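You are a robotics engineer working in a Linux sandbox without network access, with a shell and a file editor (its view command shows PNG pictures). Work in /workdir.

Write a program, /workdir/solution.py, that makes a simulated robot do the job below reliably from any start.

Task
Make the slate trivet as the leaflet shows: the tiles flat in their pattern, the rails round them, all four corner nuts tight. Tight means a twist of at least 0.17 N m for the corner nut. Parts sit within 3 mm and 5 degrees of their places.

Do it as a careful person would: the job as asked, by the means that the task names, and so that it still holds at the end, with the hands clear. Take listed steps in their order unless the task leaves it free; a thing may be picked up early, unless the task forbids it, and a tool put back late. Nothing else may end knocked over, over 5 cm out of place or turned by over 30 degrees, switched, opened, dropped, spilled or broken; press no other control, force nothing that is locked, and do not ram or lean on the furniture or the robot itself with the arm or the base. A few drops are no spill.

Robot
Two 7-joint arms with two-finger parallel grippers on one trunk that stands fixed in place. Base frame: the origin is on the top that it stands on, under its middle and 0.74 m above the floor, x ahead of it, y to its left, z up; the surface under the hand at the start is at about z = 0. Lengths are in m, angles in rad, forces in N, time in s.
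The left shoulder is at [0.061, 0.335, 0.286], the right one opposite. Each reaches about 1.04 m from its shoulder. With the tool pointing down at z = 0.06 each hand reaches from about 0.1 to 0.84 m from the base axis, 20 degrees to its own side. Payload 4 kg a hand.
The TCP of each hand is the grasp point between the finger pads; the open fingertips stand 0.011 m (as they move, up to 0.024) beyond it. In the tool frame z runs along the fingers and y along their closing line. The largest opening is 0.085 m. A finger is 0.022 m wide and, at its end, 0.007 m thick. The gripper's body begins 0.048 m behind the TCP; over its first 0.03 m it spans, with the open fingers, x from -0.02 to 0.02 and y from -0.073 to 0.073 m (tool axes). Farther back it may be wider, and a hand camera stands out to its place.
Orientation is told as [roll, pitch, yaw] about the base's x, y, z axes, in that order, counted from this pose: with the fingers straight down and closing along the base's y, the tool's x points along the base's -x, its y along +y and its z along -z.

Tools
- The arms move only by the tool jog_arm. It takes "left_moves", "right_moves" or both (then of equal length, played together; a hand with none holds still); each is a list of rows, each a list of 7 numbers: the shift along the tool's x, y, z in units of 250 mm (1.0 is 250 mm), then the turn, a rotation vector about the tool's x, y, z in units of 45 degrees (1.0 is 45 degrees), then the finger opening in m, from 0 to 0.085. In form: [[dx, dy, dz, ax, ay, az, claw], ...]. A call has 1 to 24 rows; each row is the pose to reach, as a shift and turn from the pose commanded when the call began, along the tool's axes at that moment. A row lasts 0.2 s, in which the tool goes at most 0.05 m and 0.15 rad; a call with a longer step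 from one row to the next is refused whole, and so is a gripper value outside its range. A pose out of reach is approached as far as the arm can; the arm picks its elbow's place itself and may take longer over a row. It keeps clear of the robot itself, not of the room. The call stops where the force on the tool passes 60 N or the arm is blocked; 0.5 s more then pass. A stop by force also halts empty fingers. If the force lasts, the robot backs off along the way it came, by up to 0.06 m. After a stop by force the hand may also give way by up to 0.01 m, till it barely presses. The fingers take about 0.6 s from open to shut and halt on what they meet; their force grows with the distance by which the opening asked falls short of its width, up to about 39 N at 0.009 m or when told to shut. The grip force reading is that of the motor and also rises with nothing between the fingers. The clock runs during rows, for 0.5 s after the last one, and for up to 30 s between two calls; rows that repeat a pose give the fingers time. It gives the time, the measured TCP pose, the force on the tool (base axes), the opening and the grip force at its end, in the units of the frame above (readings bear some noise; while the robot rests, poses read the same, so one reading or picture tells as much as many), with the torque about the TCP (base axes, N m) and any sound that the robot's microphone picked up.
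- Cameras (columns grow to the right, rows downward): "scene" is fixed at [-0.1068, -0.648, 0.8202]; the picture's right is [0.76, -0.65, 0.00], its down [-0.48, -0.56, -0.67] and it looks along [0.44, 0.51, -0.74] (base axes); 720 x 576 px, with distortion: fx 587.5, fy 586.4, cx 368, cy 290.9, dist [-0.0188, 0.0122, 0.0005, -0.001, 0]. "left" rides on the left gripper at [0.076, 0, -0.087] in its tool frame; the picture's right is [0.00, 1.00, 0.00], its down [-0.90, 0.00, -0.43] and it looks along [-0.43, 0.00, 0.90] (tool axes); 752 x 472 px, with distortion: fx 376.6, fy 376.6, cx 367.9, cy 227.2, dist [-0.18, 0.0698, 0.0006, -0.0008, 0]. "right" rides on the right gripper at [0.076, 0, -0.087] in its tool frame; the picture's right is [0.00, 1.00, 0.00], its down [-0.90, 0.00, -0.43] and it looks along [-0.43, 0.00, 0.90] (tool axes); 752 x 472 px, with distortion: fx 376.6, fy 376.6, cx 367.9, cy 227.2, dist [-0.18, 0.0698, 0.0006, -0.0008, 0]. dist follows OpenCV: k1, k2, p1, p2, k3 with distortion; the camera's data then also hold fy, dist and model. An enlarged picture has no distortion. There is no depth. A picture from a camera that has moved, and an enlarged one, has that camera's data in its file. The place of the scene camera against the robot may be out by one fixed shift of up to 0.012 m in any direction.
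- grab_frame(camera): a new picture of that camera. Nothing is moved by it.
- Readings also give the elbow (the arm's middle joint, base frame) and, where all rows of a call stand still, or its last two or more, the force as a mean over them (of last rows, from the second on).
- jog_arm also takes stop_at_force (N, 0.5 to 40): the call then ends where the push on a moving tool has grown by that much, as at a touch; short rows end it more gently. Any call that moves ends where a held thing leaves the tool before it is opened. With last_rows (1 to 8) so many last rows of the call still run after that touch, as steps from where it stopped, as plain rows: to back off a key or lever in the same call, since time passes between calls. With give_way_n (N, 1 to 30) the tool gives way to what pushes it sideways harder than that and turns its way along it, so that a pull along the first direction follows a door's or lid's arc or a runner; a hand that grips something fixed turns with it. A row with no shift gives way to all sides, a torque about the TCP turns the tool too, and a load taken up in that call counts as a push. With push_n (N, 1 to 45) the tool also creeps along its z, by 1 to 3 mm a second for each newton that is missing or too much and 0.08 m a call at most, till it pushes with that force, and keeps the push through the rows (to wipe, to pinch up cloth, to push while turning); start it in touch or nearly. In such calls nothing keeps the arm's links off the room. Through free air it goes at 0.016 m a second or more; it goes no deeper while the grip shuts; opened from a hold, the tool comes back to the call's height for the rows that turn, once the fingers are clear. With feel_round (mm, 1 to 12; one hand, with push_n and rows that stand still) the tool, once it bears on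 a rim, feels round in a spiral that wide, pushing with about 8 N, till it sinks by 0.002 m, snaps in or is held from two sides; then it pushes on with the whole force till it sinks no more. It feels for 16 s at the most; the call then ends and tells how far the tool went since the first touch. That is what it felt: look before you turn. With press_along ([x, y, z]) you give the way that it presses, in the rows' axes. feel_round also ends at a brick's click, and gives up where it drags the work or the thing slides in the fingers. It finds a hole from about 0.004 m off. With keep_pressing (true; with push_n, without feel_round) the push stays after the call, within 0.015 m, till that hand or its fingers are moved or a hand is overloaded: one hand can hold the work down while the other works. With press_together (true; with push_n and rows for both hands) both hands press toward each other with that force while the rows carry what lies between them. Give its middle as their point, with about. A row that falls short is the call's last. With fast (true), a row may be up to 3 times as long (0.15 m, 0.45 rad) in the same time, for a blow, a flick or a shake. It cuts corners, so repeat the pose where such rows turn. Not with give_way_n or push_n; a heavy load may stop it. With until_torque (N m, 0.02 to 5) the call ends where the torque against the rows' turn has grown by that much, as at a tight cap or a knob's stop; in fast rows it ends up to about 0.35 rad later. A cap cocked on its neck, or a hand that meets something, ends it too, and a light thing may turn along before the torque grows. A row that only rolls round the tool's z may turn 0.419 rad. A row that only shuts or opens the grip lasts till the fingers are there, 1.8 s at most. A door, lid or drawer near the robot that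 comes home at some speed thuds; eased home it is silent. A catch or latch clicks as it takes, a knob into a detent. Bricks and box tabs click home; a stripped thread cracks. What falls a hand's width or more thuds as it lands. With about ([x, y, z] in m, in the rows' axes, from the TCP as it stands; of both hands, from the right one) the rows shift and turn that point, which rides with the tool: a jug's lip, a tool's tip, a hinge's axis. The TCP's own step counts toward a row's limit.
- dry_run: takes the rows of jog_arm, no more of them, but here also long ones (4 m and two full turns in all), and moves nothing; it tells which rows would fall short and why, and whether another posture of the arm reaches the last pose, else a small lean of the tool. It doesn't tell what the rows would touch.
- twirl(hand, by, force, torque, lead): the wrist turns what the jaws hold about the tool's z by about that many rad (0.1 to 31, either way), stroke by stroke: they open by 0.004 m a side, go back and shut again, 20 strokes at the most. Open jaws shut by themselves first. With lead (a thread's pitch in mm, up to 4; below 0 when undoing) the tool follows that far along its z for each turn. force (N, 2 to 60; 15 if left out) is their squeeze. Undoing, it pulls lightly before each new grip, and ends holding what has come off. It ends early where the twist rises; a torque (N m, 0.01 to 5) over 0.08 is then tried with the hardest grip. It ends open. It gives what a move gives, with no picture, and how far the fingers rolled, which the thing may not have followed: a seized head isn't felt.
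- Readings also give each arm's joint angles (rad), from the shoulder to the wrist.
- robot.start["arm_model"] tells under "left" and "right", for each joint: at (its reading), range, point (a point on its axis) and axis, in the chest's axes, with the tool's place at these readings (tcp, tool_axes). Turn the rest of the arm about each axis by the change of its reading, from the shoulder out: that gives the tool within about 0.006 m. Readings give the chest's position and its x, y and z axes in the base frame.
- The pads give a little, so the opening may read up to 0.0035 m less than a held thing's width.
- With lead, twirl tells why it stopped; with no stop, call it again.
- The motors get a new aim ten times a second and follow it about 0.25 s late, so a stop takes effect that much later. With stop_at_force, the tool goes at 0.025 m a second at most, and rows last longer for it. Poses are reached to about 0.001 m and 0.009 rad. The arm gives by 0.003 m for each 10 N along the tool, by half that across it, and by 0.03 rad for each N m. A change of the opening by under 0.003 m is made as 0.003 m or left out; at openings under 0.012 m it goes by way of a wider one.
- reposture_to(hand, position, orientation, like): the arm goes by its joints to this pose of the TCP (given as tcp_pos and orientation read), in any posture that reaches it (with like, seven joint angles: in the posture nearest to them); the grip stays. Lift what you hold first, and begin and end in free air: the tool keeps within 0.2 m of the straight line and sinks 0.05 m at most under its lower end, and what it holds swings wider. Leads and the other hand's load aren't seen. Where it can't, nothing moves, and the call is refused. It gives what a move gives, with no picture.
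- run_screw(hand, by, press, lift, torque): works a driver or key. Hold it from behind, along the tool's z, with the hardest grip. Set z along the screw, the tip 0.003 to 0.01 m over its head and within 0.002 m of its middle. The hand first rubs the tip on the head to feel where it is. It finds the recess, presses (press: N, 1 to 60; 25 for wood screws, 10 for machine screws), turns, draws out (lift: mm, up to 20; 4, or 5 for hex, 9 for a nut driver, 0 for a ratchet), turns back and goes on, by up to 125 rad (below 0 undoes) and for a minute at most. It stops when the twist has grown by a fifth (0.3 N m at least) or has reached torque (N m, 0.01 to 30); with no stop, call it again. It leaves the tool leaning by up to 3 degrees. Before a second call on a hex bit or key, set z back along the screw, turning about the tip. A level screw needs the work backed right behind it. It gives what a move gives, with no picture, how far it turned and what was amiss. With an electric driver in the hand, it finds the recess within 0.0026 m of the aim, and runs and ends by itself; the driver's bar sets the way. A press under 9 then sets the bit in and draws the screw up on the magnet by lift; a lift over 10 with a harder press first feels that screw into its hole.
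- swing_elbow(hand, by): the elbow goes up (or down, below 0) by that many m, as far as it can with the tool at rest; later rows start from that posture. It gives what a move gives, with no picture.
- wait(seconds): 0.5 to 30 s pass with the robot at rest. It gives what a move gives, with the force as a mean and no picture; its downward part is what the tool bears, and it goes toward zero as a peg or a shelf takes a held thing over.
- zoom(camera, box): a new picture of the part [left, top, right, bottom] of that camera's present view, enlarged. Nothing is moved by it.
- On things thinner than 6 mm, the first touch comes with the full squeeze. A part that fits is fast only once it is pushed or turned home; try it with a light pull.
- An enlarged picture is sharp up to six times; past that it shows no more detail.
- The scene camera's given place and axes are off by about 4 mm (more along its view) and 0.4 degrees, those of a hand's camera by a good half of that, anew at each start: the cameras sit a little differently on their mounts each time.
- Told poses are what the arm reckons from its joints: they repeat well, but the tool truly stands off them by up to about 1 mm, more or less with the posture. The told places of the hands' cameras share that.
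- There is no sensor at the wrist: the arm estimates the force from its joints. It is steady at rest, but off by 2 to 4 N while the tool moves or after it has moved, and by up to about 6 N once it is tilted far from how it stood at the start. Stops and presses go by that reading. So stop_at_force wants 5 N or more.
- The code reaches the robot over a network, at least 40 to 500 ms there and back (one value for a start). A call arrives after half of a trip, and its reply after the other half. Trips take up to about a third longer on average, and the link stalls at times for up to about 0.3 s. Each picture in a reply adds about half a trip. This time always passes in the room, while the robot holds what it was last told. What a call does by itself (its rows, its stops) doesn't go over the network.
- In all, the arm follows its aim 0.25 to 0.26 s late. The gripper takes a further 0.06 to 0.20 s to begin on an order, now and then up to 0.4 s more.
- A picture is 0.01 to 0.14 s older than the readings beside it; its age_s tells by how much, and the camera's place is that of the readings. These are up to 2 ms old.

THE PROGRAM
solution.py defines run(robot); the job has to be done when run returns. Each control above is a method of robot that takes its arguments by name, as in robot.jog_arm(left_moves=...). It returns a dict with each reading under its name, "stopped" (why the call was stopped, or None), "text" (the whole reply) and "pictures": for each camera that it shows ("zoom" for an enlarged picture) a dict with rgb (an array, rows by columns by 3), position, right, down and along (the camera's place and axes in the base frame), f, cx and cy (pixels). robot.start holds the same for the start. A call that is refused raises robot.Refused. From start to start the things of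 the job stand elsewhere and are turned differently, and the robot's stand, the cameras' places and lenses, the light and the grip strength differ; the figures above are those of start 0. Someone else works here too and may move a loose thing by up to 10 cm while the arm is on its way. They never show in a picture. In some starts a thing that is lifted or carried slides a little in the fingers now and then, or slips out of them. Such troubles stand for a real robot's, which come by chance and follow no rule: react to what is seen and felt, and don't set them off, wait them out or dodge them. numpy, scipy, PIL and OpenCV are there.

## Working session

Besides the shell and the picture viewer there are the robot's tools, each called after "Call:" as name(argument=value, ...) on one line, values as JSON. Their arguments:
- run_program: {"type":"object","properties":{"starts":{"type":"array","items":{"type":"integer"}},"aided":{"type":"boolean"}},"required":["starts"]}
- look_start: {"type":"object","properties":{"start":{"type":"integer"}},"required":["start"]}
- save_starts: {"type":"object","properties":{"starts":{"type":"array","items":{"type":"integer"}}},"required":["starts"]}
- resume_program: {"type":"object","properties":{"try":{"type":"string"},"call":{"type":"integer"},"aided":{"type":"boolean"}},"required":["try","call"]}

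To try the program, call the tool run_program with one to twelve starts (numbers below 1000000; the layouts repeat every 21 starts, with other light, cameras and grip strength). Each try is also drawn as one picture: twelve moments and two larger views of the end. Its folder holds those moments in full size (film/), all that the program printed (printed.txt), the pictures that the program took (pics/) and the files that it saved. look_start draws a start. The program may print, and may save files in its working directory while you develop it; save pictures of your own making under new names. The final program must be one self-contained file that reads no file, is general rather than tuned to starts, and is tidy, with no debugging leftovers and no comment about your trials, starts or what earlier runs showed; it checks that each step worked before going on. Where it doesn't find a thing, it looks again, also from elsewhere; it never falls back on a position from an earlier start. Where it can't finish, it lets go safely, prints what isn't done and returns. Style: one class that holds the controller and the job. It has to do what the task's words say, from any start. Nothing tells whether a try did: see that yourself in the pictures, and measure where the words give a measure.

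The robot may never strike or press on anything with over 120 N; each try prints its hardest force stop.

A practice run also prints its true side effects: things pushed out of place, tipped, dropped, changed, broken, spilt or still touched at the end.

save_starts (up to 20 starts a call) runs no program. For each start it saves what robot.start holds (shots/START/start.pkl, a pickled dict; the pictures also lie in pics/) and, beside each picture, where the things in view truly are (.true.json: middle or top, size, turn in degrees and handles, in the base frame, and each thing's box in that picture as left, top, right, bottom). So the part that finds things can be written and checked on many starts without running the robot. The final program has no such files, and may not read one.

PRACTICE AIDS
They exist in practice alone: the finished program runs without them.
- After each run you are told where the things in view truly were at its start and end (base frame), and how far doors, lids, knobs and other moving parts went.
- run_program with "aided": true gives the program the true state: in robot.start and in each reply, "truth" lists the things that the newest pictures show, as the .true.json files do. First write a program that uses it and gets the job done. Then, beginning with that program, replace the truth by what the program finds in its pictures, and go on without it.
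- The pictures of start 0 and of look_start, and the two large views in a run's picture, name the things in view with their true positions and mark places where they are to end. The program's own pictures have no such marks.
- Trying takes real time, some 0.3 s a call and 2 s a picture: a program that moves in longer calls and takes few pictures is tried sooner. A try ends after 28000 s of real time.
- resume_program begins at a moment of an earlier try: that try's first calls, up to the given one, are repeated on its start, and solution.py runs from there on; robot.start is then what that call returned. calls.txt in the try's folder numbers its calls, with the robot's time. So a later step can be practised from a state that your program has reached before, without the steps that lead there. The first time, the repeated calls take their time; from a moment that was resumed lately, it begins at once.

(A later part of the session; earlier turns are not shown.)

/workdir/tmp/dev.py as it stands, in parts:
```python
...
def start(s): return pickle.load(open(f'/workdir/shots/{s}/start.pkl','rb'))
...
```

View /workdir/start0/pics/000_scene.png

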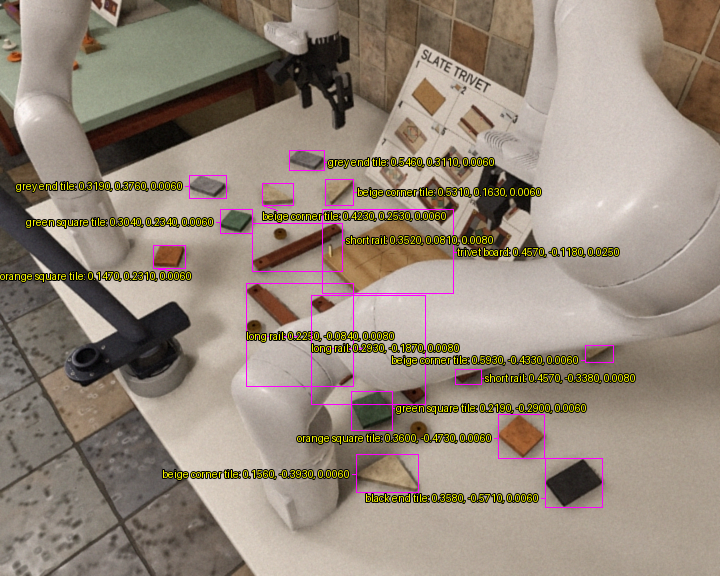

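View /workdir/tmp/lay.png

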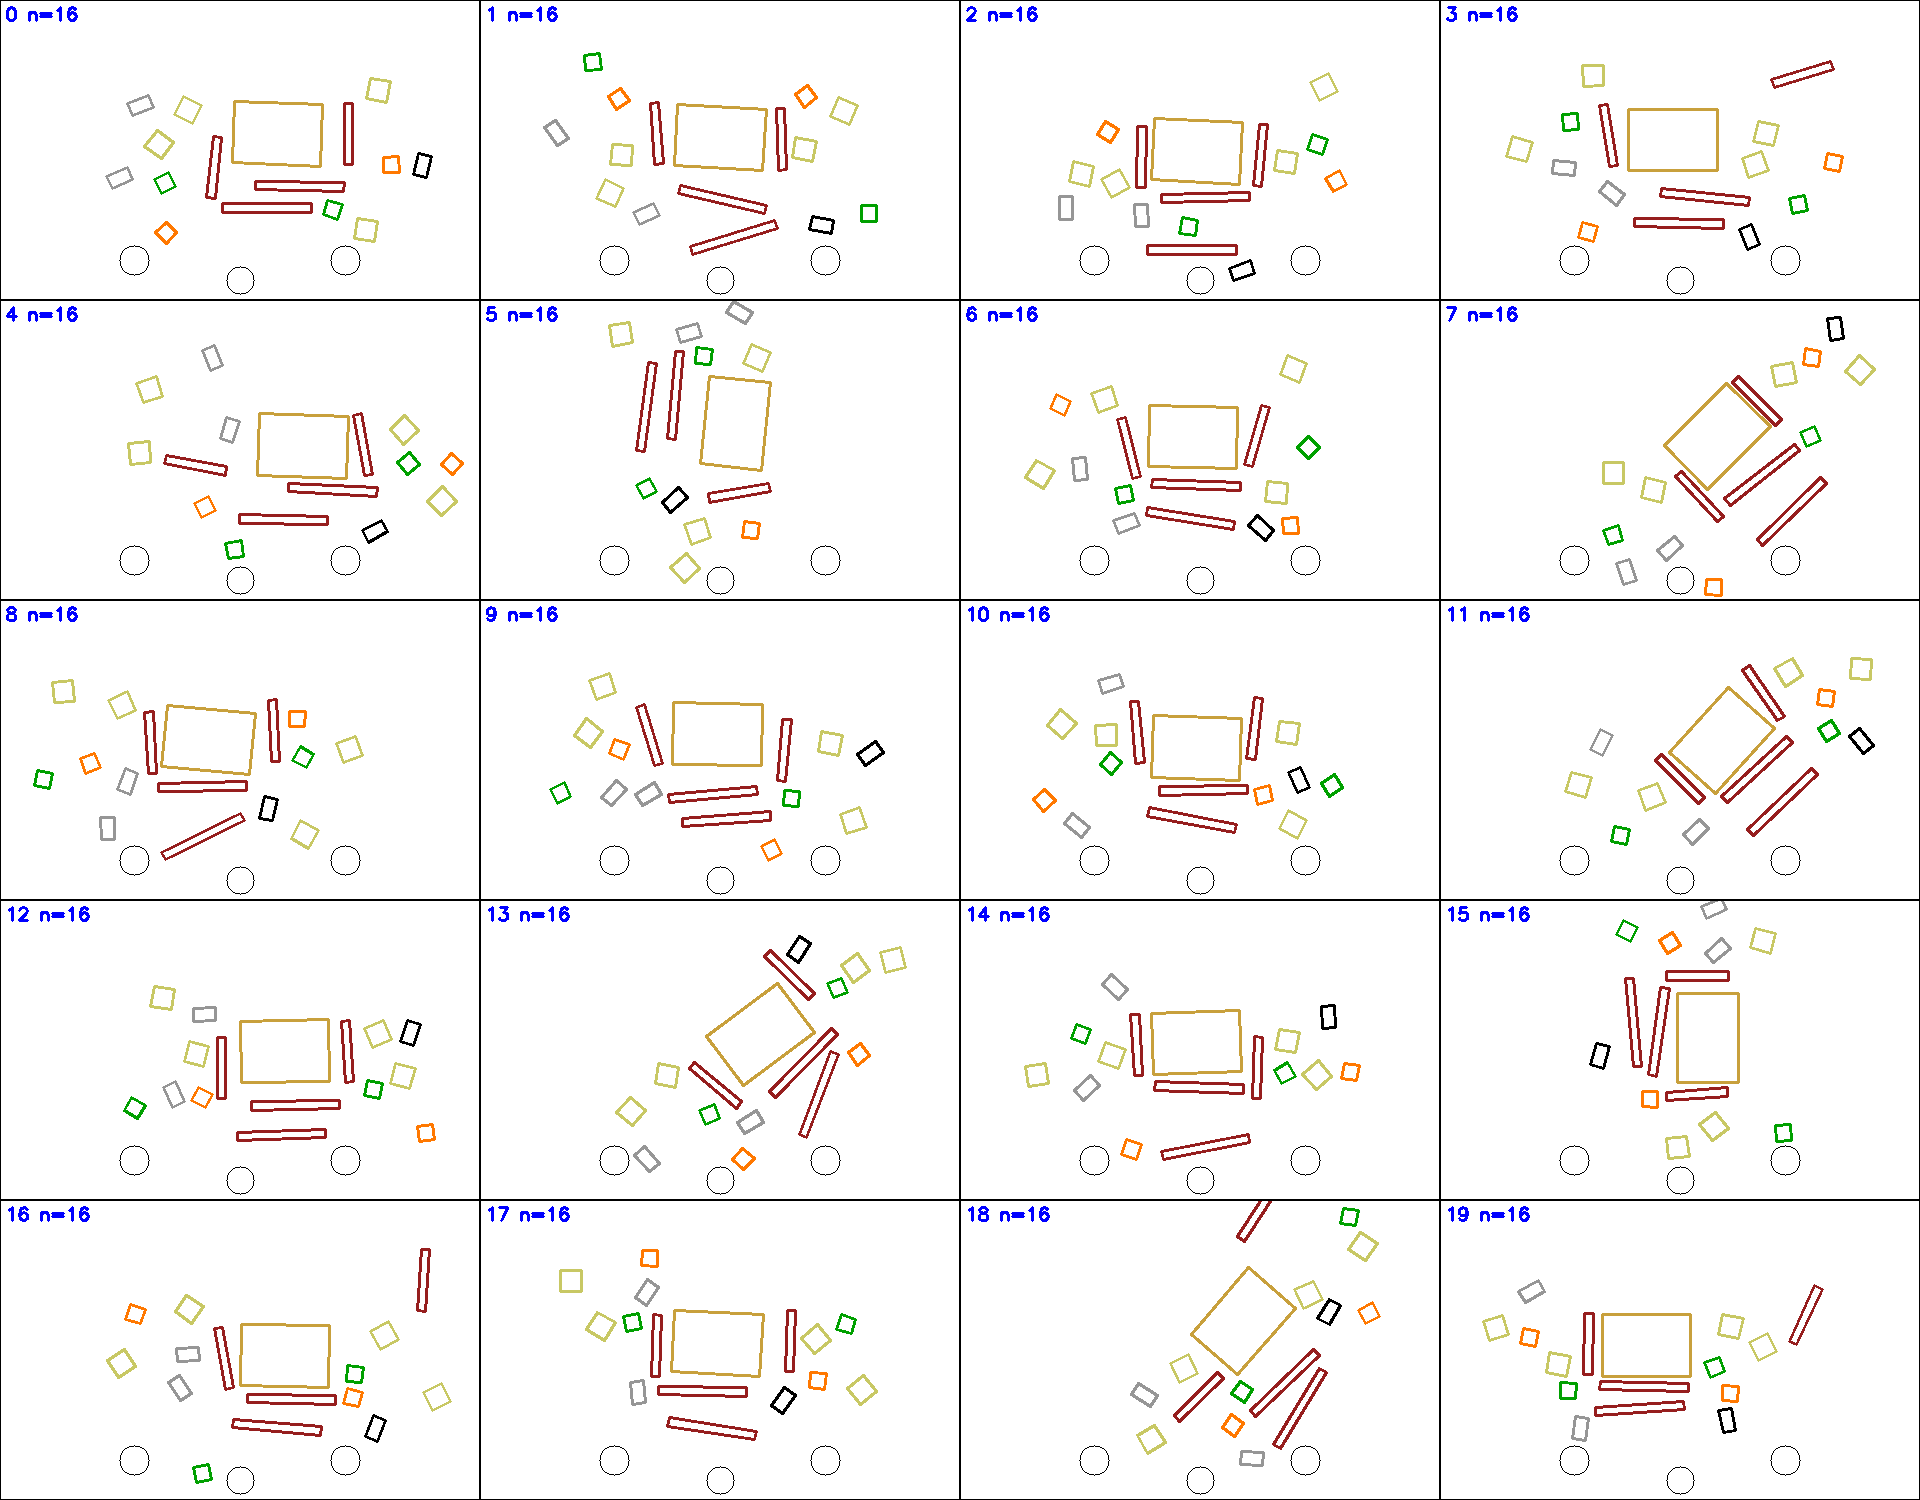

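```bash
cd /workdir; ls runs; cat solution.py; cat tmp/g1.py; cat tmp/f3.py; python -c "
import pickle,pprint
d=pickle.load(open('shots/0/start.pkl','rb'))
print(d.keys()); pprint.pprint(d['arm_model']); print(d['text'])
"; for r in 009 014 015 016; do echo == $r; ls runs/${r}_start1; tail -40 runs/${r}_start1/printed.txt | cut -c1-400; done
```

```text
002_start1
003_start1
004_start1
005_start1
007_start1
008_start1
009_start1
010_start1
011_start1
012_start1
013_start1
014_start1
015_start1
016_start1
exec(open('/workdir/lib2.py').read())
def run(robot):
    x=Y(robot);h='left';x.claw[h]=.014
    c=FIELD_Y-TILE_INSET-CORNER_MIDDLE;goal=B@pose(c,c,0,np.pi);L=B@pose(c+.04,c-.016,0,np.pi)
    D=pose(-.002,-.002,.012+tip_length(.014),np.pi)@TOOL_DOWN
    x.to(h,raised(L@pose(-.05)@D,.03));L=best(x,h,'d',CORNER,L)
    for k,(g,depth) in enumerate(((goal,.0015),(goal@pose(-.02,.01),.0015),(goal@pose(-.018,.01),.0015),(goal@pose(-.018,.0085),.0015),(goal@pose(-.018,.01,0,.1),.0015),(goal@pose(-.02,.02,0,-.1),.003),(goal,.003),(goal@pose(-.04,.016),.003),(goal@pose(0,-.002),.0015))):
        x.to(h,raised(L@D,.006));x.to(h,raised(L@D,-.004),step=.005,stop_at_force=6);a=x.T(h)
        T=raised(g@inverse(L)@a,-depth);p0,R0_=x.cmd[h];n=int(np.ceil(np.linalg.norm(T[:3,3]-a[:3,3])/.008))+1
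        a2=raised(a,-depth);S=unscrew(inverse(a2)@T)
        x.rows(h,[((a2@screw(S*j/n))[:3,3],(a2@screw(S*j/n))[:3,:3]) for j in range(n+1)]);print(' touch',a[2,3],'F',x.st[h+'_ft_force'],'short',show(inverse(T)@x.T(h)),x.st['clock'])
        x.to(h,raised(T,.012));x.to(h,raised(g@pose(-.05)@D,.03));L=best(x,h,f'd{k}',CORNER,g)
exec(open('/workdir/tmp/dev.py').read())
np.set_printoptions(precision=2)
R=pickle.load(open('tmp/room.pkl','rb'))
for s in list(range(20))+[21,22,26,28,36,39]:
    d=start(s);B,L,W=R[s];o=[]
    for h in HANDS:
        P,A,T=joint_points(d['arm_model'][h],d['chest position'],d[h+'_joint angles'])
        b=arm_balls(P[1],np.array([d[h+'_elbow']]),tool_of(d,h)[None],hand_balls(.085))[0]
        o+=[np.array(d[h+'_joint angles']),np.array(d[h+'_tcp_pos']),'leaf %.2f wall %.2f |'%((outside(placed(LEAFLET,L),b[:,:3])-b[:,3]).min(),(outside(placed(WALL,W),b[:,:3])-b[:,3]).min())]
    print(s,*o)
print([ (h,np.array(start(s)['arm_model'][h]['point'][0])) for s in (0,5,7,21) for h in HANDS])
src=open('/workdir/tmp/f1.py').read();exec(src[:src.index("if __name__")])
R=pickle.load(open('tmp/room.pkl','rb'));G={};ims=[];n=0;errs=[]
for s in S:
    d=start(s);V=views_of(d);B,L,W=R[s];TR=[t for t in truth(s) if 'board' not in t['name']]
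    for h,v in zip(HANDS,V):
        block_out(v,placed(LEAFLET,L).corners,3);block_out(v,placed(BOARD.body,B).corners,1)
        t0=time.time();P=find_parts(v,KINDS,v.frame[:2,3]+.15*v.frame[:2,2],.5);dt=time.time()-t0
        P=[p for p in P if carry(inverse(W),p.frame[:3,3])[1]<0]
        used=set();bad=False
        for t in TR:
            T=tpose(t);k=tkind(t);m=[i for i,p in enumerate(P) if p.name==k and np.linalg.norm(p.frame[:2,3]-T[:2,3])<.012]
            if m: G.setdefault(k,[]).append(P[m[0]].merit);used.add(m[0]);n+=1;errs.append([np.linalg.norm(P[m[0]].frame[:2,3]-T[:2,3])*1000,np.degrees(abs(wrap(heading(P[m[0]].frame)-heading(T),KINDS[k].period)))])
            else:
                r=fit(v,KINDS[k].shape,T,(.003,.003,0,0,0,.03))
                if r.whole>.9: print(s,h,'MISS',k,T[:2,3],round(r.share,2),round(r.whole,2),np.round(colour_fit(v,k,r.frame),2),'el',unit(v.frame[:3,3]-T[:3,3])[2].round(2));bad=True
        for i,p in enumerate(P):
            if i not in used and p.name=='nut': G.setdefault('nut',[]).append(p.merit)
            elif i not in used: print(s,h,'EXTRA',p.name,p.frame[:2,3],np.round(p.merit,2))
        im=draw(v,[],1)
        for p in P:
            m=KINDS[p.name].shape;px=project(v,carry(p.frame,np.c_[m.outline,np.full(len(m.outline),m.top)])).round().astype(np.int32)
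            cv2.polylines(im,[px],True,(0,255,0),1);cv2.putText(im,p.name[:5],tuple(px.max(0)),0,.7,(255,0,0),2)
        cv2.putText(im,f'{s}{h[0]}',(2,28),0,1,(255,255,0),2)
        ims.append(cv2.resize(im,(384,241),interpolation=cv2.INTER_AREA))
print(n,np.percentile(errs,[50,95,100],axis=0),dt)
sheet(ims[:30],5);sheet(ims[30:] or ims,5,'tmp/b.png')
for k,g in G.items(): print(k,len(g),np.percentile(g,0,axis=0).round(2),np.percentile(g,10,axis=0).round(2),np.percentile(g,90,axis=0).round(2))
dict_keys(['stopped', 'text', 'clock', 'left_tcp_pos', 'left_orientation', 'left_ft_force', 'left_torque', 'left_opening', 'left_grip_force', 'left_joint angles', 'left_elbow', 'right_tcp_pos', 'right_orientation', 'right_ft_force', 'right_torque', 'right_opening', 'right_grip_force', 'right_joint angles', 'right_elbow', 'chest position', 'chest axes', 'pictures', 'arm_model'])
{'left': {'at': [0.17226, 0.42603, -0.5236, 1.52646, 0.21869, 1.24861, 2.41414],
          'axis': [[0.0, 0.0, -1.0],
                   [0.1715, 0.9852, 0.0],
                   [0.4072, -0.0709, 0.9106],
                   [0.5971, 0.7751, -0.2067],
                   [0.7085, -0.6303, -0.3173],
                   [0.6644, 0.7473, -0.001],
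                   [-0.0012, -0.0003, -1.0]],
          'point': [[0.06, 0.33, -0.1283],
                    [0.0609, 0.3353, 0.0],
                    [0.1477, 0.3267, 0.1916],
                    [0.2295, 0.3068, 0.3845],
                    [0.3734, 0.1705, 0.3197],
                    [0.4483, 0.1036, 0.2861],
                    [0.448, 0.1034, 0.1186]],
          'range': [[-3.05433, 3.05433],
                    [-2.19911, 2.19911],
                    [-3.05433, 3.05433],
                    [0.03491, 2.53073],
                    [-3.05433, 3.05433],
                    [-2.04204, 2.04204],
                    [-3.05433, 3.05433]],
          'slides': [False, False, False, False, False, False, False],
          'tcp': [0.4479, 0.1034, -0.0234],
          'tool_axes': [[-1.0, -0.0007, 0.0012],
                        [-0.0007, 1.0, -0.0003],
                        [-0.0012, -0.0003, -1.0]]},
 'right': {'at': [1.90799,
                  -0.68696,
                  1.28125,
                  1.76575,
                  0.6538,
                  1.59872,
                  2.45812],
           'axis': [[0.0, 0.0, 1.0],
                    [-0.9437, -0.3308, 0.0],
                    [-0.2098, 0.5985, -0.7732],
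                    [-0.5145, 0.6049, 0.6078],
                    [-0.775, -0.6313, -0.0278],
                    [-0.6315, 0.7754, -0.0002],
                    [0.0, 0.0002, 1.0]],
           'point': [[0.06, -0.33, -0.1283],
                     [0.0651, -0.3282, 0.0],
                     [0.1152, -0.452, 0.1627],
                     [0.1561, -0.5741, 0.3292],
                     [0.3143, -0.4386, 0.3389],
                     [0.3963, -0.3716, 0.3419],
                     [0.3962, -0.3715, 0.1744]],
           'range': [[-3.05433, 3.05433],
                     [-2.19911, 2.19911],
                     [-3.05433, 3.05433],
                     [0.03491, 2.53073],
                     [-3.05433, 3.05433],
                     [-2.04204, 2.04204],
                     [-3.05433, 3.05433]],
           'slides': [False, False, False, False, False, False, False],
           'tcp': [0.3962, -0.3716, 0.0324],
           'tool_axes': [[-1.0, -0.0001, 0.0],
                         [-0.0001, 1.0, -0.0002],
                         [0.0, -0.0002, -1.0]]}}
clock: 0.0
left_tcp_pos: [0.4479, 0.1035, 0.2623]
left_orientation: [0.0, 0.001, 0.0]
left_ft_force: [0.0, 0.0, 0.0]
left_torque: [0.0, 0.0, 0.0]
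left_opening: 0.0853
left_grip_force: 0.1
left_joint angles: [0.173, 0.426, -0.524, 1.527, 0.218, 1.248, 2.414]
left_elbow: [0.23, 0.307, 0.67]
right_tcp_pos: [0.3963, -0.3716, 0.3181]
right_orientation: [0.0, 0.0, 0.0]
right_ft_force: [0.0, 0.0, 0.0]
right_torque: [0.0, 0.0, 0.0]
right_opening: 0.0853
right_grip_force: 0.2
right_joint angles: [1.908, -0.688, 1.281, 1.766, 0.654, 1.599, 2.457]
right_elbow: [0.1559, -0.5739, 0.615]
chest position: [-0.0001, -0.0, 0.2857]
chest axes: [[1.0, 0.0, 0.0], [0.0, 1.0, 0.0], [0.0, 0.0, 1.0]]
== 009
calls.txt
film
film.png
n1.pkl
n1.png
n1z.pkl
n2.pkl
n2.png
n2z.pkl
n3z.pkl
n4z.pkl
n5z.pkl
pics
printed.txt
r1a.pkl
r1a.png
r1b.pkl
r1b.png
r1c.pkl
r1c.png
r1d.pkl
r1e.pkl
r1e.png
r1z.pkl
r2a.pkl
r2a.png
r2b.pkl
r2b.png
r2c.pkl
r2c.png
r2d.pkl
r2e.pkl
r2e.png
r2z.pkl
solution.py
repo right [-0.359  -0.189   0.      2.22    0.      1.1107 -1.2117] 2.7755575615628914e-16 [-0.403, -0.187, -0.04, 2.218, -0.005, 1.108, -1.201] 11.3
repo left [0.4912 0.1697 0.     2.2748 0.     0.6969 1.1503] 2.7755575615628914e-16 [0.487, 0.171, -0.002, 2.274, -0.003, 0.696, 1.159] 16.4
  RESYNC stopped in row 6 (left hand): the force on the tool changed by as much as was asked; the commanded pose now lies on the row's line, as far along as the tool got [ 0.3 -0.2  4.1] [-2.   0.1 -4. ] ["left joints allow a turn about the tool's z of: [3.316, -5.585]", "stopped in row 6 (left hand): the force on the tool changed by as much as was asked; the commanded pose now lies on the row's l
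table t 19.4 [0.3003, 0.1998, 0.0214] [0. 0. 0.] [0. 0. 0.] F [0.4, 2.1, 1.6] T [-0.35, 0.28, -0.1] open 0.0483 0.0 q [0.485, 0.564, -0.007, 2.423, 0.016, 0.155, 1.14] stopped in row 6 (left hand): the force on the tool changed by as much as was asked; the commanded pose now lies on the row's line, as far along as the tool got
0.021318125656806665
find r1a [251.6 -7.3 0.0 | -0.00 -0.00 -103.08] d [-0.8 0.5 0.0 | -0.00 -0.00 -0.08] 0.91 107 [0.1781 0.0606 0.0001 0.0001 0.0001 0.7307]
at t 28.3 [0.2635, 0.0415, 0.028] [ 0.6  0.1 -0.8] [ 1.9 -0.4  7.2] F [1.0, 2.0, 1.8] T [-0.33, 0.3, -0.06] open 0.0512 0.2 q [1.258, 0.634, 0.419, 2.178, -0.595, 0.442, -1.714] 
grip t 30.0 [0.2632, 0.0415, 0.0281] [ 0.3  0.1 -0.7] [ 1.9 -0.4  5.2] F [1.1, 2.0, 3.8] T [-0.18, 0.33, -0.03] open 0.0259 22.0 q [1.26, 0.632, 0.419, 2.18, -0.595, 0.44, -1.714] 
up t 31.0 [0.2633, 0.0418, 0.1092] [0.4 0.4 0.4] [ 1.9 -0.4  7.2] F [1.0, 2.1, -2.4] T [-0.54, 0.37, -0.14] open 0.0259 22.0 q [1.415, 0.45, 0.613, 2.117, -0.401, 0.689, -1.881] 
find r1b [251.8 -7.5 79.3 | 0.17 0.08 -102.98] d [0.7 -0.4 -0.9 | 0.17 -0.04 -0.31] 1.0 33 [ 0.1109  0.5126  1.3715 14.2403 12.5018  3.6416]
hover t 34.5 [0.5305, 0.0455, 0.0826] [ 0.5  0.8 -0.2] [ 2.  -0.1  5.2] F [-0.1, 2.7, -2.5] T [-0.5, 0.08, 0.04] open 0.0259 22.0 q [0.871, 0.846, 0.599, 1.445, -0.52, 1.011, -1.676] 
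find r1c [527.6 -5.1 52.2 | 0.31 0.57 -93.04] d [0.0 -0.1 -0.5 | 0.14 0.49 -0.03] 0.97 33 [ 0.1119  0.504   1.274  14.6372 11.3812  3.5181]
off target [-0.2 0.2 32.2 | 0.31 0.57 -0.04]
hover2 t 36.1 [0.531, 0.0472, 0.0808] [ 0.6  1.6 -1. ] [0.  0.  3.2] F [0.3, 2.6, -1.5] T [-0.43, 0.13, 0.07] open 0.0259 21.4 q [0.867, 0.848, 0.597, 1.449, -0.522, 1.005, -1.67] 
down t 38.1 [0.5307, 0.0468, 0.0502] [ 0.3  1.2 -0.6] [ 2.  -0.1  3.2] F [-0.3, 1.0, -0.7] T [-0.3, 0.12, -0.14] open 0.0259 22.3 q [0.857, 0.894, 0.572, 1.468, -0.546, 0.942, -1.653] 
open t 39.2 [0.5307, 0.0468, 0.0502] [ 0.3  1.2 -0.6] [ 2.  -0.1  3.2] F [-0.4, 1.3, 0.1] T [-0.31, 0.12, -0.12] open 0.0365 0.0 q [0.857, 0.894, 0.572, 1.468, -0.546, 0.942, -1.653] 
find r1e [527.9 -4.2 20.2 | 0.00 -0.00 -93.05] d [-1.1 0.5 0.2 | 0.00 -0.00 -0.05] 0.92 107 [0.1625 0.0677 0.3316 0.0001 0.0001 0.812 ]
find r2a [458.7 197.4 -0.0 | 0.00 0.00 3.73] d [0.7 0.3 -0.0 | 0.00 0.00 -0.27] 0.89 84 [0.1652 0.0669 0.0001 0.0001 0.0001 1.212 ]
at t 46.9 [0.468, 0.1988, 0.0316] [-0.7  0.8 -0.2] [-0.1  2.   1.5] F [0.5, 1.9, 3.3] T [-0.24, 0.33, 0.02] open 0.0499 0.1 q [0.447, 0.693, 0.202, 1.918, -0.244, 0.559, -0.148] 
grip t 48.1 [0.4679, 0.1988, 0.0318] [-0.8  0.8 -0. ] [-0.2  3.   1.5] F [0.4, 1.8, 3.4] T [-0.26, 0.29, 0.0] open 0.0259 22.3 q [0.447, 0.691, 0.201, 1.918, -0.244, 0.559, -0.148] 
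up t 49.0 [0.4683, 0.199, 0.1125] [-0.4  1.   0.7] [-0.1  2.   3.5] F [-1.3, 2.6, -0.6] T [-0.3, -0.03, -0.1] open 0.0259 21.7 q [0.485, 0.532, 0.253, 1.857, -0.183, 0.777, -0.201] 
find r2b [458.2 198.6 79.6 | 0.02 0.21 3.88] d [-0.0 0.3 -1.0 | 0.02 0.10 -0.05] 1.0 33 [ 0.2112  0.3022  0.9503 18.994  13.3188  2.3137]
hover t 51.5 [0.461, 0.1238, 0.0856] [-0.   0.4 -0.2] [ 5.  -0.2  8.8] F [-1.0, 0.7, -0.3] T [-0.08, 0.14, 0.1] open 0.0259 21.3 q [0.63, 0.618, 0.229, 1.805, -0.19, 0.742, -0.257] 
find r2c [451.0 124.6 52.6 | 0.27 -0.24 -2.56] d [0.1 -0.0 -0.1 | -0.04 -0.34 -0.02] 0.94 33 [ 0.2265  0.3043  0.9708 19.1545 14.1287  2.4958]
off target [-0.0 0.7 32.6 | 0.27 -0.24 0.44]
hover2 t 53.2 [0.461, 0.1239, 0.0844] [-0.1  0.7 -0.4] [ 5.  -0.2  8.8] F [0.0, 0.7, 0.1] T [-0.15, 0.31, 0.04] open 0.0259 21.7 q [0.63, 0.62, 0.229, 1.806, -0.19, 0.74, -0.257] 
down t 55.0 [0.4612, 0.124, 0.0561] [ 0.1  0.8 -0.7] [ 5.  -0.2  8.8] F [-1.5, 2.1, -0.6] T [-0.36, -0.19, -0.01] open 0.0259 21.8 q [0.618, 0.672, 0.211, 1.827, -0.206, 0.665, -0.243] 
open t 56.1 [0.4612, 0.124, 0.0563] [ 0.1  0.8 -0.5] [ 5.  -0.2  8.8] F [-1.9, 2.1, -0.1] T [-0.37, -0.19, -0.02] open 0.036 0.1 q [0.618, 0.672, 0.211, 1.827, -0.206, 0.667, -0.243] 
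find r2e [451.7 124.3 19.9 | -0.00 -0.00 -2.54] d [0.7 0.4 -0.1 | -0.00 -0.00 0.46] 0.94 84 [0.1581 0.0696 0.3406 0.0001 0.0001 1.1862]
find n1 [465.9 265.9 -0.0 | -0.00 0.00 85.94] d [-2.2 1.0 -0.0 | -0.00 0.00 -0.00] 0.69 36 [0.1514 0.133  0.0001 0.0001 0.0001 0.0001]
grip t 66.0 [0.4654, 0.2665, 0.0262] [-0.5  0.6  0.4] [ 1.9 -2.1  6. ] F [-1.2, 1.6, 1.7] T [-0.37, -0.11, 0.09] open 0.0232 21.9 q [0.052, 0.686, -0.145, 1.976, 0.199, 0.492, 1.295] 
find n2 [465.1 266.6 78.3 | -0.11 -0.11 86.29] d [0.5 -0.1 -1.2 | 0.00 0.00 -0.00] 0.72 25 [0.8359 0.1136 0.9961 0.0001 0.0001 0.0001]
[0.5 -0.1 -1.2 | 0.00 0.00 -0.00]
over t 71.5 [0.5337, 0.1209, 0.0792] [-0.2  1.3  0.4] [-2.1 -2.9  3.6] F [-0.1, 2.7, 0.1] T [-0.51, 0.06, 0.0] open 0.0232 21.2 q [0.311, 0.745, -0.169, 1.56, 0.152, 0.845, 1.084] 
  RESYNC stopped in row 6 (left hand): the force on the tool changed by as much as was asked; the commanded pose now lies on the row's line, as far along as the tool got [0.3 1.7 1.3] [-0.1 -1.   3.6] ["left joints allow a turn about the tool's z of: [2.618, -5.061]", "stopped in row 6 (left hand): the force on the tool changed by as much as was asked; the commanded pose now lies on the row's line
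touch t 73.4 [0.5342, 0.1213, 0.0681] [0. 0. 0.] [0. 0. 0.] F [1.4, 2.5, -3.0] T [-0.48, 0.25, -0.1] open 0.0232 21.7 q [0.312, 0.764, -0.166, 1.564, 0.157, 0.824, 1.08] stopped in row 6 (left hand): the force on the tool changed by as much as was asked; the commanded pose now lies on the row's line, as far along as the tool got
== 014
calls.txt
film
film.png
g1.pkl
g1.png
g2.pkl
g2.png
pics
printed.txt
solution.py
t0.pkl
t0.png
t1.pkl
t1.png
t2.pkl
t2.png
t3.pkl
t3.png
t5.pkl
t5.png
t6.pkl
t6.png
t7.pkl
t7.png
t8.pkl
t8.png
find t0 [381.1 317.0 -0.0 | -0.00 -0.00 -93.84] d [-0.2 -1.1 -0.0 | -0.00 -0.00 -0.84] 0.81 32 [0.1146 0.1031 0.0001 0.0001 0.0001 3.0978]
find t1 [381.9 317.1 -0.0 | -0.00 0.00 -93.36] d [-0.3 -0.4 -0.0 | -0.00 0.00 -0.36] 1.0 37 [0.0838 0.0838 0.0001 0.0001 0.0001 2.5551]
find t2 [381.9 317.4 -0.0 | 0.00 0.00 -93.40] d [-0.6 -0.4 -0.0 | 0.00 0.00 -0.40] 0.78 32 [0.077  0.1084 0.0001 0.0001 0.0001 3.5964]
find t3 [381.3 317.3 -0.0 | 0.00 0.00 -93.20] d [-0.5 -1.0 -0.0 | 0.00 0.00 -0.20] 0.7 37 [0.0689 0.0741 0.0001 0.0001 0.0001 2.5012]
0.04497909806465097 -0.004634170875528237
grip t 81.2 [0.3778, 0.3222, 0.0236] [ 0.9 -0.  -0.7] [-5.  -0.4 -3.5] F [-0.3, 1.9, 1.8] T [-0.44, 0.08, 0.06] open 0.0451 22.2 q [-0.22, 0.62, -0.318, 2.272, 0.585, 0.325, 1.815] 
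find t5 [381.3 316.3 59.0 | 0.16 -0.27 -93.42] d [0.4 0.0 -0.2 | 0.12 0.02 -0.02] 1.0 23 [0.244  0.1661 0.3988 7.9168 9.2696 4.6815]
landed t 90.5 [0.4735, -0.094, 0.0451] [-1.6  0.   0.3] [-1.3  1.5 -5.4] F [-0.2, 1.7, 0.1] T [-0.43, 0.22, -0.06] open 0.0451 21.4 q [0.986, 0.946, 0.38, 1.276, -0.37, 0.988, -1.274] 
find t6 [469.1 -88.4 20.0 | -0.00 0.00 86.68] d [0.6 1.7 -0.0 | -0.00 0.00 -0.32] 0.87 38 [0.0878 0.0941 0.0001 0.0001 0.0001 3.2616]
land err [0.6 1.7 -0.0 | -0.00 0.00 -0.32]
  RESYNC None [-3.6 -1.9  0.8] [-6.9  2.4 -6.9] ["left joints allow a turn about the tool's z of: [5.934, -1.396]"]
pushed t 99.6 [0.4874, -0.0856, 0.0477] [0. 0. 0.] [0. 0. 0.] F [-5.0, -0.5, 0.1] T [-0.33, -0.05, -0.19] open 0.0253 0.1 q [1.04, 0.979, 0.562, 1.264, -0.545, 1.045, -1.922] 
find t7 [487.0 -50.6 20.0 | -0.00 0.00 86.89] d [-0.6 1.8 -0.0 | -0.00 0.00 -0.11] 0.55 38 [0.1016 0.1211 0.0001 0.0001 0.0001 3.8877]
goal err [-0.6 1.8 -0.0 | -0.00 0.00 -0.11]
press t 104.4 [0.4893, -0.0496, 0.0564] [2.3 1.  2.1] [ 3.9 -2.2  3.1] F [-2.7, 3.8, 5.9] T [-0.55, -0.07, -0.03] open 0.0072 0.0 q [1.019, 0.925, 0.567, 1.36, -0.527, 1.009, -1.873] 
  RESYNC None [2.7 0.8 2.1] [ 2.8 -3.1  6.1] ["left joints allow a turn about the tool's z of: [5.934, -1.396]"]
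dragged t 106.5 [0.4686, -0.0687, 0.0564] [0. 0. 0.] [0. 0. 0.] F [-0.6, 2.8, 2.7] T [-0.49, 0.1, -0.16] open 0.0072 0.0 q [1.072, 0.922, 0.567, 1.37, -0.527, 1.002, -1.92] 
find t8 [457.7 -69.8 20.0 | -0.00 0.00 86.09] d [-0.8 8.2 -0.0 | -0.00 -0.00 -0.80] 0.97 38 [0.1075 0.0948 0.0001 0.0001 0.0001 3.0304]
drag err [-0.8 8.2 -0.0 | -0.00 -0.00 -0.80]
find g1 [458.5 512.2 -0.0 | 0.00 -0.00 -56.11] d [-1.3 0.3 -0.0 | 0.00 -0.00 -0.11] 0.59 34 [0.0901 0.1298 0.0001 0.0001 0.0001 4.3248]
  RESYNC None [ 0.8  1.3 -0.5] [ -0.6  40.5 -17.6] ["left joints allow a turn about the tool's z of: [2.269, -5.061]"]
  RESYNC stopped in row 9 (left hand): the force on the tool changed by as much as was asked; the commanded pose now lies on the row's line, as far along as the tool got [-0.1  0.5  4.7] [-0. -0.  0.] ["left joints allow a turn about the tool's z of: [1.92, -5.061]", "stopped in row 9 (left hand): the force on the tool changed by as much as was asked; the commanded pose now lies on the row's line,
touch t 120.0 [0.4435, 0.5081, 0.0374] [0. 0. 0.] [0. 0. 0.] F [-1.7, 3.3, 1.8] T [-0.55, 0.19, -0.24] open 0.0 17.6 q [-1.234, 1.134, -1.033, 2.532, -0.606, -1.047, 1.169] stopped in row 9 (left hand): the force on the tool changed by as much as was asked; the commanded pose now lies on the row's line, as far along as the tool got
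press t 120.8 [0.4438, 0.5079, 0.0373] [ 0.3 -0.2  1.9] [ 2.6 -3.4 -0.8] F [-3.2, 3.0, 4.7] T [-0.55, 0.11, -0.3] open 0.0 17.2 q [-1.241, 1.15, -1.051, 2.532, -0.614, -1.063, 1.187] 
  RESYNC None [120.3  29.8   1.9] [ 2.6 -3.4 -0.8] ['left hand out of reach, approached as far as the arm can: row 1 (row 1: joint 4 at its end (1 is at the shoulder); short by 0.011 m and 0.0 rad)', "left joints allow a turn about the tool's z of: [1.92, -5.061]"]
dragged t 121.6 [0.4438, 0.5079, 0.0373] [0. 0. 0.] [0. 0. 0.] F [-3.2, 3.2, 4.9] T [-0.55, 0.11, -0.29] open 0.0 17.1 q [-1.241, 1.15, -1.051, 2.532, -0.614, -1.063, 1.187] 
find g2 [336.4 477.6 -0.0 | 0.00 -0.00 -57.61] d [2.7 -4.3 0.0 | -0.00 0.00 -1.50] 0.0 34 [ 0.6861  2.2166  0.0001  0.0001  0.0001 33.2672]
== 015
calls.txt
d0.pkl
d0.png
d1.pkl
d1.png
d2.pkl
d2.png
d3.pkl
d3.png
d4.pkl
d4.png
film
film.png
g1.pkl
g1.png
g2.pkl
g2.png
pics
printed.txt
solution.py
t0.pkl
t0.png
t6.pkl
t6.png
t7.pkl
t7.png
find t0 [381.1 316.7 -0.0 | -0.00 -0.00 -93.24] d [0.1 -1.2 -0.0 | -0.00 -0.00 -0.24] 0.74 38 [0.1135 0.095  0.0001 0.0001 0.0001 3.6173]
settle  [[-1.1, -0.2, 41.7], [-0.2, 0.0, 41.3]]
settle  [[-1.2, 0.1, 1.9], [0.1, -0.4, 2.0]]
t6 err [-0.2 0.5 -0.0 | -0.00 -0.00 -0.19] 0.9473684210526315
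settle  [[-1.5, -0.4, 1.6], [0.2, 0.3, 2.0]]
pushed t 87.0 [0.4798, -0.0834, 0.0485] [-1.2 -0.2  1.6] [-6.9  2.4 -3.9] F [-1.1, -0.4, -0.7] T [-0.02, -0.07, -0.07] open 0.0256 0.1 q [1.105, 0.99, 0.674, 1.3, -0.648, 1.066, -1.855] 
settle  [[-1.2, -0.2, 1.6], [0.4, -0.2, 1.5]]
t7 err [0.2 11.0 -0.0 | -0.00 0.00 -0.09] 1.0
press t 92.7 [0.4769, -0.0495, 0.056] [-0.9 -0.2  1.5] [-6.9  2.4 -3.3] F [-0.9, 1.9, 0.9] T [-0.56, 0.0, -0.07] open 0.0 18.3 q [1.087, 0.932, 0.668, 1.408, -0.632, 1.019, -1.794] 
dragged t 94.5 [0.4658, -0.0689, 0.0563] [-1.  -0.2  1.8] [-6.9  2.4 -3.3] F [0.3, 3.2, -1.3] T [-0.51, 0.22, 0.06] open 0.0 17.7 q [1.121, 0.941, 0.67, 1.386, -0.632, 1.031, -1.838] 
(-0.02, 0.01) [-19.9696  10.0392   0.3   ]
d0 err [5.9 4.0 0.0 | 0.00 -0.00 0.05] 0.3783783783783784
press t 99.1 [0.462, -0.0632, 0.0562] [-1.1 -0.6  1.7] [-6.8  3.4 -3.1] F [-1.8, 2.6, 0.7] T [-0.41, -0.13, -0.14] open 0.0 16.7 q [1.119, 0.925, 0.658, 1.415, -0.623, 1.012, -1.834] 
dragged t 99.9 [0.4617, -0.066, 0.0563] [-1.2 -0.4  1.8] [-6.9  1.4 -4.1] F [-1.8, 3.4, 0.3] T [-0.63, -0.08, -0.16] open 0.0 17.8 q [1.121, 0.929, 0.658, 1.407, -0.623, 1.016, -1.84] 
(-0.003, 0) [-2.812  0.151  0.1  ]
d1 err [10.1 -7.1 -0.0 | -0.00 0.00 -0.04] 0.5135135135135135
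press t 104.7 [0.4694, -0.0564, 0.0561] [-1.1 -0.5  1.6] [-6.8  4.4 -4.5] F [-1.3, 1.9, 3.8] T [-0.36, -0.03, -0.02] open 0.0 18.0 q [1.107, 0.932, 0.674, 1.412, -0.635, 1.019, -1.808] 
dragged t 105.4 [0.4674, -0.0563, 0.0562] [-1.1 -0.5  1.7] [-6.9  2.4 -4.4] F [0.0, 1.7, 1.6] T [-0.46, 0.21, -0.17] open 0.0 17.5 q [1.112, 0.929, 0.674, 1.419, -0.637, 1.016, -1.808] 
(0, 0.002) [-0.0076  2.0025  0.1   ]
d2 err [6.8 -8.6 -0.0 | -0.00 0.00 -0.08] 1.0
press t 110.3 [0.4767, -0.0498, 0.0563] [-0.8 -0.4  1.8] [-6.8  3.4 -1. ] F [2.4, 2.3, -1.0] T [-0.43, 0.43, -0.09] open 0.0 13.8 q [1.084, 0.93, 0.661, 1.407, -0.627, 1.018, -1.799] 
dragged t 111.1 [0.4786, -0.0483, 0.0563] [-1.  -0.8  1.8] [-6.9  1.4 -2. ] F [2.2, 2.3, -1.0] T [-0.54, 0.44, -0.11] open 0.0 17.9 q [1.079, 0.93, 0.661, 1.407, -0.627, 1.018, -1.794] 
(0.002, -0.002) [ 1.6026 -1.8143 -0.    ]
d3 err [-1.4 1.6 -0.0 | -0.00 0.00 0.01] 0.9736842105263158
press t 115.5 [0.477, -0.0495, 0.0561] [-0.9 -0.6  1.6] [-4.8  4.3 -2.2] F [-0.4, 1.4, 0.8] T [-0.31, 0.07, -0.06] open 0.0 17.5 q [1.091, 0.934, 0.679, 1.407, -0.641, 1.025, -1.789] 
dragged t 116.5 [0.483, -0.05, 0.0561] [-0.9 -0.8  1.6] [-6.9  2.4 -2.2] F [-0.1, 1.6, 0.6] T [-0.41, 0.16, -0.13] open 0.0 18.0 q [1.08, 0.942, 0.679, 1.388, -0.641, 1.035, -1.787] 
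(0, -0.006) [-0.1693 -6.0184 -0.    ]
d4 err [-0.5 6.4 -0.0 | -0.00 0.00 -0.27] 0.868421052631579
find g1 [680.1 398.0 -0.0 | -0.00 -0.00 -173.27] d [-0.1 0.0 -0.0 | -0.00 -0.00 -0.27] 0.97 33 [0.1594 0.1044 0.0001 0.0001 0.0001 6.6339]
  RESYNC stopped in row 5 (left hand): the force on the tool changed by as much as was asked; the commanded pose now lies on the row's line, as far along as the tool got [ 1.2 -1.4 19.3] [ 1.3  2.1 -6.7] ["left joints allow a turn about the tool's z of: [5.585, -2.967]", "stopped in row 5 (left hand): the force on the tool changed by as much as was asked; the commanded pose now lies on the row's l
touch t 129.8 [0.6573, 0.3942, 0.0378] [0. 0. 0.] [0. 0. 0.] F [-0.8, 2.0, 0.9] T [-0.3, 0.38, -0.28] open 0.0 18.0 q [0.468, 1.011, 0.883, 2.04, -2.283, 0.733, -1.21] stopped in row 5 (left hand): the force on the tool changed by as much as was asked; the commanded pose now lies on the row's line, as far along as the tool got
press t 130.6 [0.6574, 0.3942, 0.0377] [0.1 0.  1.9] [ 0.4 -4.   0. ] F [-1.8, 1.6, 4.5] T [-0.29, 0.39, -0.25] open 0.0 11.9 q [0.468, 1.012, 0.885, 2.042, -2.288, 0.737, -1.206] 
dragged t 132.3 [0.598, 0.4132, 0.0377] [ 0.7 -1.   1.9] [-1.1 -5.1 -1.3] F [2.5, 0.7, 3.8] T [-0.42, 0.23, -0.21] open 0.0 12.3 q [0.443, 1.007, 0.93, 2.229, -2.354, 0.908, -1.044] 
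g2 err [-0.0 1.1 -0.0 | -0.00 -0.00 -0.15] 1.0
== 016
calls.txt
d.pkl
d.png
d0.pkl
d0.png
d1.pkl
d1.png
d2.pkl
d2.png
d3.pkl
d3.png
d4.pkl
d4.png
d5.pkl
d5.png
d6.pkl
d6.png
d7.pkl
d7.png
d8.pkl
d8.png
film
film.png
pics
printed.txt
solution.py
d err [-0.2 0.4 -0.0 | -0.00 0.00 -0.35] 1.0
  RESYNC stopped in row 2 (left hand): the force on the tool changed by as much as was asked; the commanded pose now lies on the row's line, as far along as the tool got [-0.9 -0.6  4.1] [ 3.9 -2.2  1.2] ["left joints allow a turn about the tool's z of: [5.934, -1.396]", "stopped in row 2 (left hand): the force on the tool changed by as much as was asked; the commanded pose now lies on the row's l
 touch 0.0564 F [0.1, 2.2, 2.7] short [-0.2 0.6 -1.7 | -0.06 -0.23 0.40] 87.4
d0 err [-0.4 0.1 0.0 | 0.00 -0.00 -0.23] 0.8648648648648649
  RESYNC stopped in row 2 (left hand): the force on the tool changed by as much as was asked; the commanded pose now lies on the row's line, as far along as the tool got [0.3 0.3 4.1] [-2.9  1.2 -0.8] ["left joints allow a turn about the tool's z of: [5.934, -1.396]", "stopped in row 2 (left hand): the force on the tool changed by as much as was asked; the commanded pose now lies on the row's line
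 touch 0.0564 F [1.3, 5.1, 2.6] short [1.5 1.5 -1.6 | -0.17 -0.06 0.29] 93.9
d1 err [2.0 -1.9 -0.0 | -0.00 0.00 -0.41] 1.0
  RESYNC stopped in row 2 (left hand): the force on the tool changed by as much as was asked; the commanded pose now lies on the row's line, as far along as the tool got [0.  0.4 4.1] [ 0.   0.  -6.7] ["left joints allow a turn about the tool's z of: [5.934, -1.396]", "stopped in row 2 (left hand): the force on the tool changed by as much as was asked; the commanded pose now lies on the row's line
 touch 0.0564 F [-0.5, 2.4, 3.0] short [-0.1 1.9 -1.4 | -0.11 -0.00 -0.16] 100.0
d2 err [0.1 -1.8 -0.0 | -0.00 0.00 -0.36] 1.0
  RESYNC stopped in row 2 (left hand): the force on the tool changed by as much as was asked; the commanded pose now lies on the row's line, as far along as the tool got [-0.1 -0.4  4. ] [ 2.  -0.1  2.5] ["left joints allow a turn about the tool's z of: [5.934, -1.396]", "stopped in row 2 (left hand): the force on the tool changed by as much as was asked; the commanded pose now lies on the row's l
 touch 0.0563 F [-2.1, 2.2, 5.8] short [0.1 0.4 -1.4 | 0.00 -0.11 -0.04] 106.0
d3 err [0.1 -0.2 -0.0 | -0.00 0.00 -0.42] 1.0
  RESYNC stopped in row 2 (left hand): the force on the tool changed by as much as was asked; the commanded pose now lies on the row's line, as far along as the tool got [0.7 0.1 4.1] [ 2.  -0.1  1.5] ["left joints allow a turn about the tool's z of: [5.934, -1.396]", "stopped in row 2 (left hand): the force on the tool changed by as much as was asked; the commanded pose now lies on the row's line
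 touch 0.0564 F [2.4, 2.6, 3.5] short [0.1 0.7 -1.6 | -0.23 -0.23 -0.09] 112.2
d4 err [-0.1 -1.8 -0.0 | -0.00 0.00 -5.78] 1.0
  RESYNC stopped in row 2 (left hand): the force on the tool changed by as much as was asked; the commanded pose now lies on the row's line, as far along as the tool got [-0.6 -0.4  4.3] [ 0.  0. -1.] ["left joints allow a turn about the tool's z of: [5.934, -1.396]", "stopped in row 2 (left hand): the force on the tool changed by as much as was asked; the commanded pose now lies on the row's line
  RESYNC None [ 1.9 -1.1  2.8] [-9.4 -1.6  3.1] ["left joints allow a turn about the tool's z of: [5.934, -1.571]"]
 touch 0.0566 F [2.3, 1.7, 4.3] short [-0.8 2.0 -2.8 | -0.17 -0.52 -0.18] 118.4
  RESYNC None [-1.7  2.2 -3. ] [ 5.9 -0.9 -1.9] ["left joints allow a turn about the tool's z of: [5.934, -1.571]"]
d5 err [-0.2 -5.5 -0.0 | -0.00 0.00 3.34] 1.0
  RESYNC stopped in row 2 (left hand): the force on the tool changed by as much as was asked; the commanded pose now lies on the row's line, as far along as the tool got [-0.1 -0.9  4.1] [-1.8  2.2 -3.2] ["left joints allow a turn about the tool's z of: [5.934, -1.396]", "stopped in row 2 (left hand): the force on the tool changed by as much as was asked; the commanded pose now lies on the row's l
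  RESYNC None [ 0.3 -0.5  3. ] [-2.1 -1.9 -2.7] ["left joints allow a turn about the tool's z of: [5.934, -1.396]"]
 touch 0.0564 F [-1.0, 2.3, 4.6] short [-0.5 0.4 -3.0 | -0.11 -0.11 0.15] 125.3
  RESYNC None [-0.1  0.1 -2.8] [7.  0.6 6.3] ["left joints allow a turn about the tool's z of: [5.934, -1.396]"]
d6 err [-0.8 0.1 -0.0 | -0.00 0.00 -0.95] 0.9459459459459459
  RESYNC stopped in row 2 (left hand): the force on the tool changed by as much as was asked; the commanded pose now lies on the row's line, as far along as the tool got [0.2 0.3 4.2] [-2.   0.1  2.8] ["left joints allow a turn about the tool's z of: [5.934, -1.396]", "stopped in row 2 (left hand): the force on the tool changed by as much as was asked; the commanded pose now lies on the row's line
  RESYNC None [1.  1.4 2.8] [-0.1 -2.  -5.6] ["left joints allow a turn about the tool's z of: [5.934, -1.396]"]
 touch 0.0565 F [1.8, 3.7, 5.4] short [1.5 0.9 -2.8 | -0.11 -0.00 0.32] 132.3
  RESYNC None [-1.  -1.  -2.6] [-0.1 -2.   2.4] ["left joints allow a turn about the tool's z of: [5.934, -1.396]"]
d7 err [1.1 -1.1 -0.0 | -0.00 0.00 -0.68] 1.0
  RESYNC stopped in row 2 (left hand): the force on the tool changed by as much as was asked; the commanded pose now lies on the row's line, as far along as the tool got [ 0.2 -0.7  4.3] [0.4 7.  0. ] ["left joints allow a turn about the tool's z of: [5.934, -1.396]", "stopped in row 2 (left hand): the force on the tool changed by as much as was asked; the commanded pose now lies on the row's line
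 touch 0.0566 F [0.5, -1.5, 3.3] short [-1.1 -1.4 -1.5 | -0.23 -0.28 0.40] 139.3
d8 err [-1.6 0.8 0.0 | 0.00 -0.00 -0.13] 1.0
```

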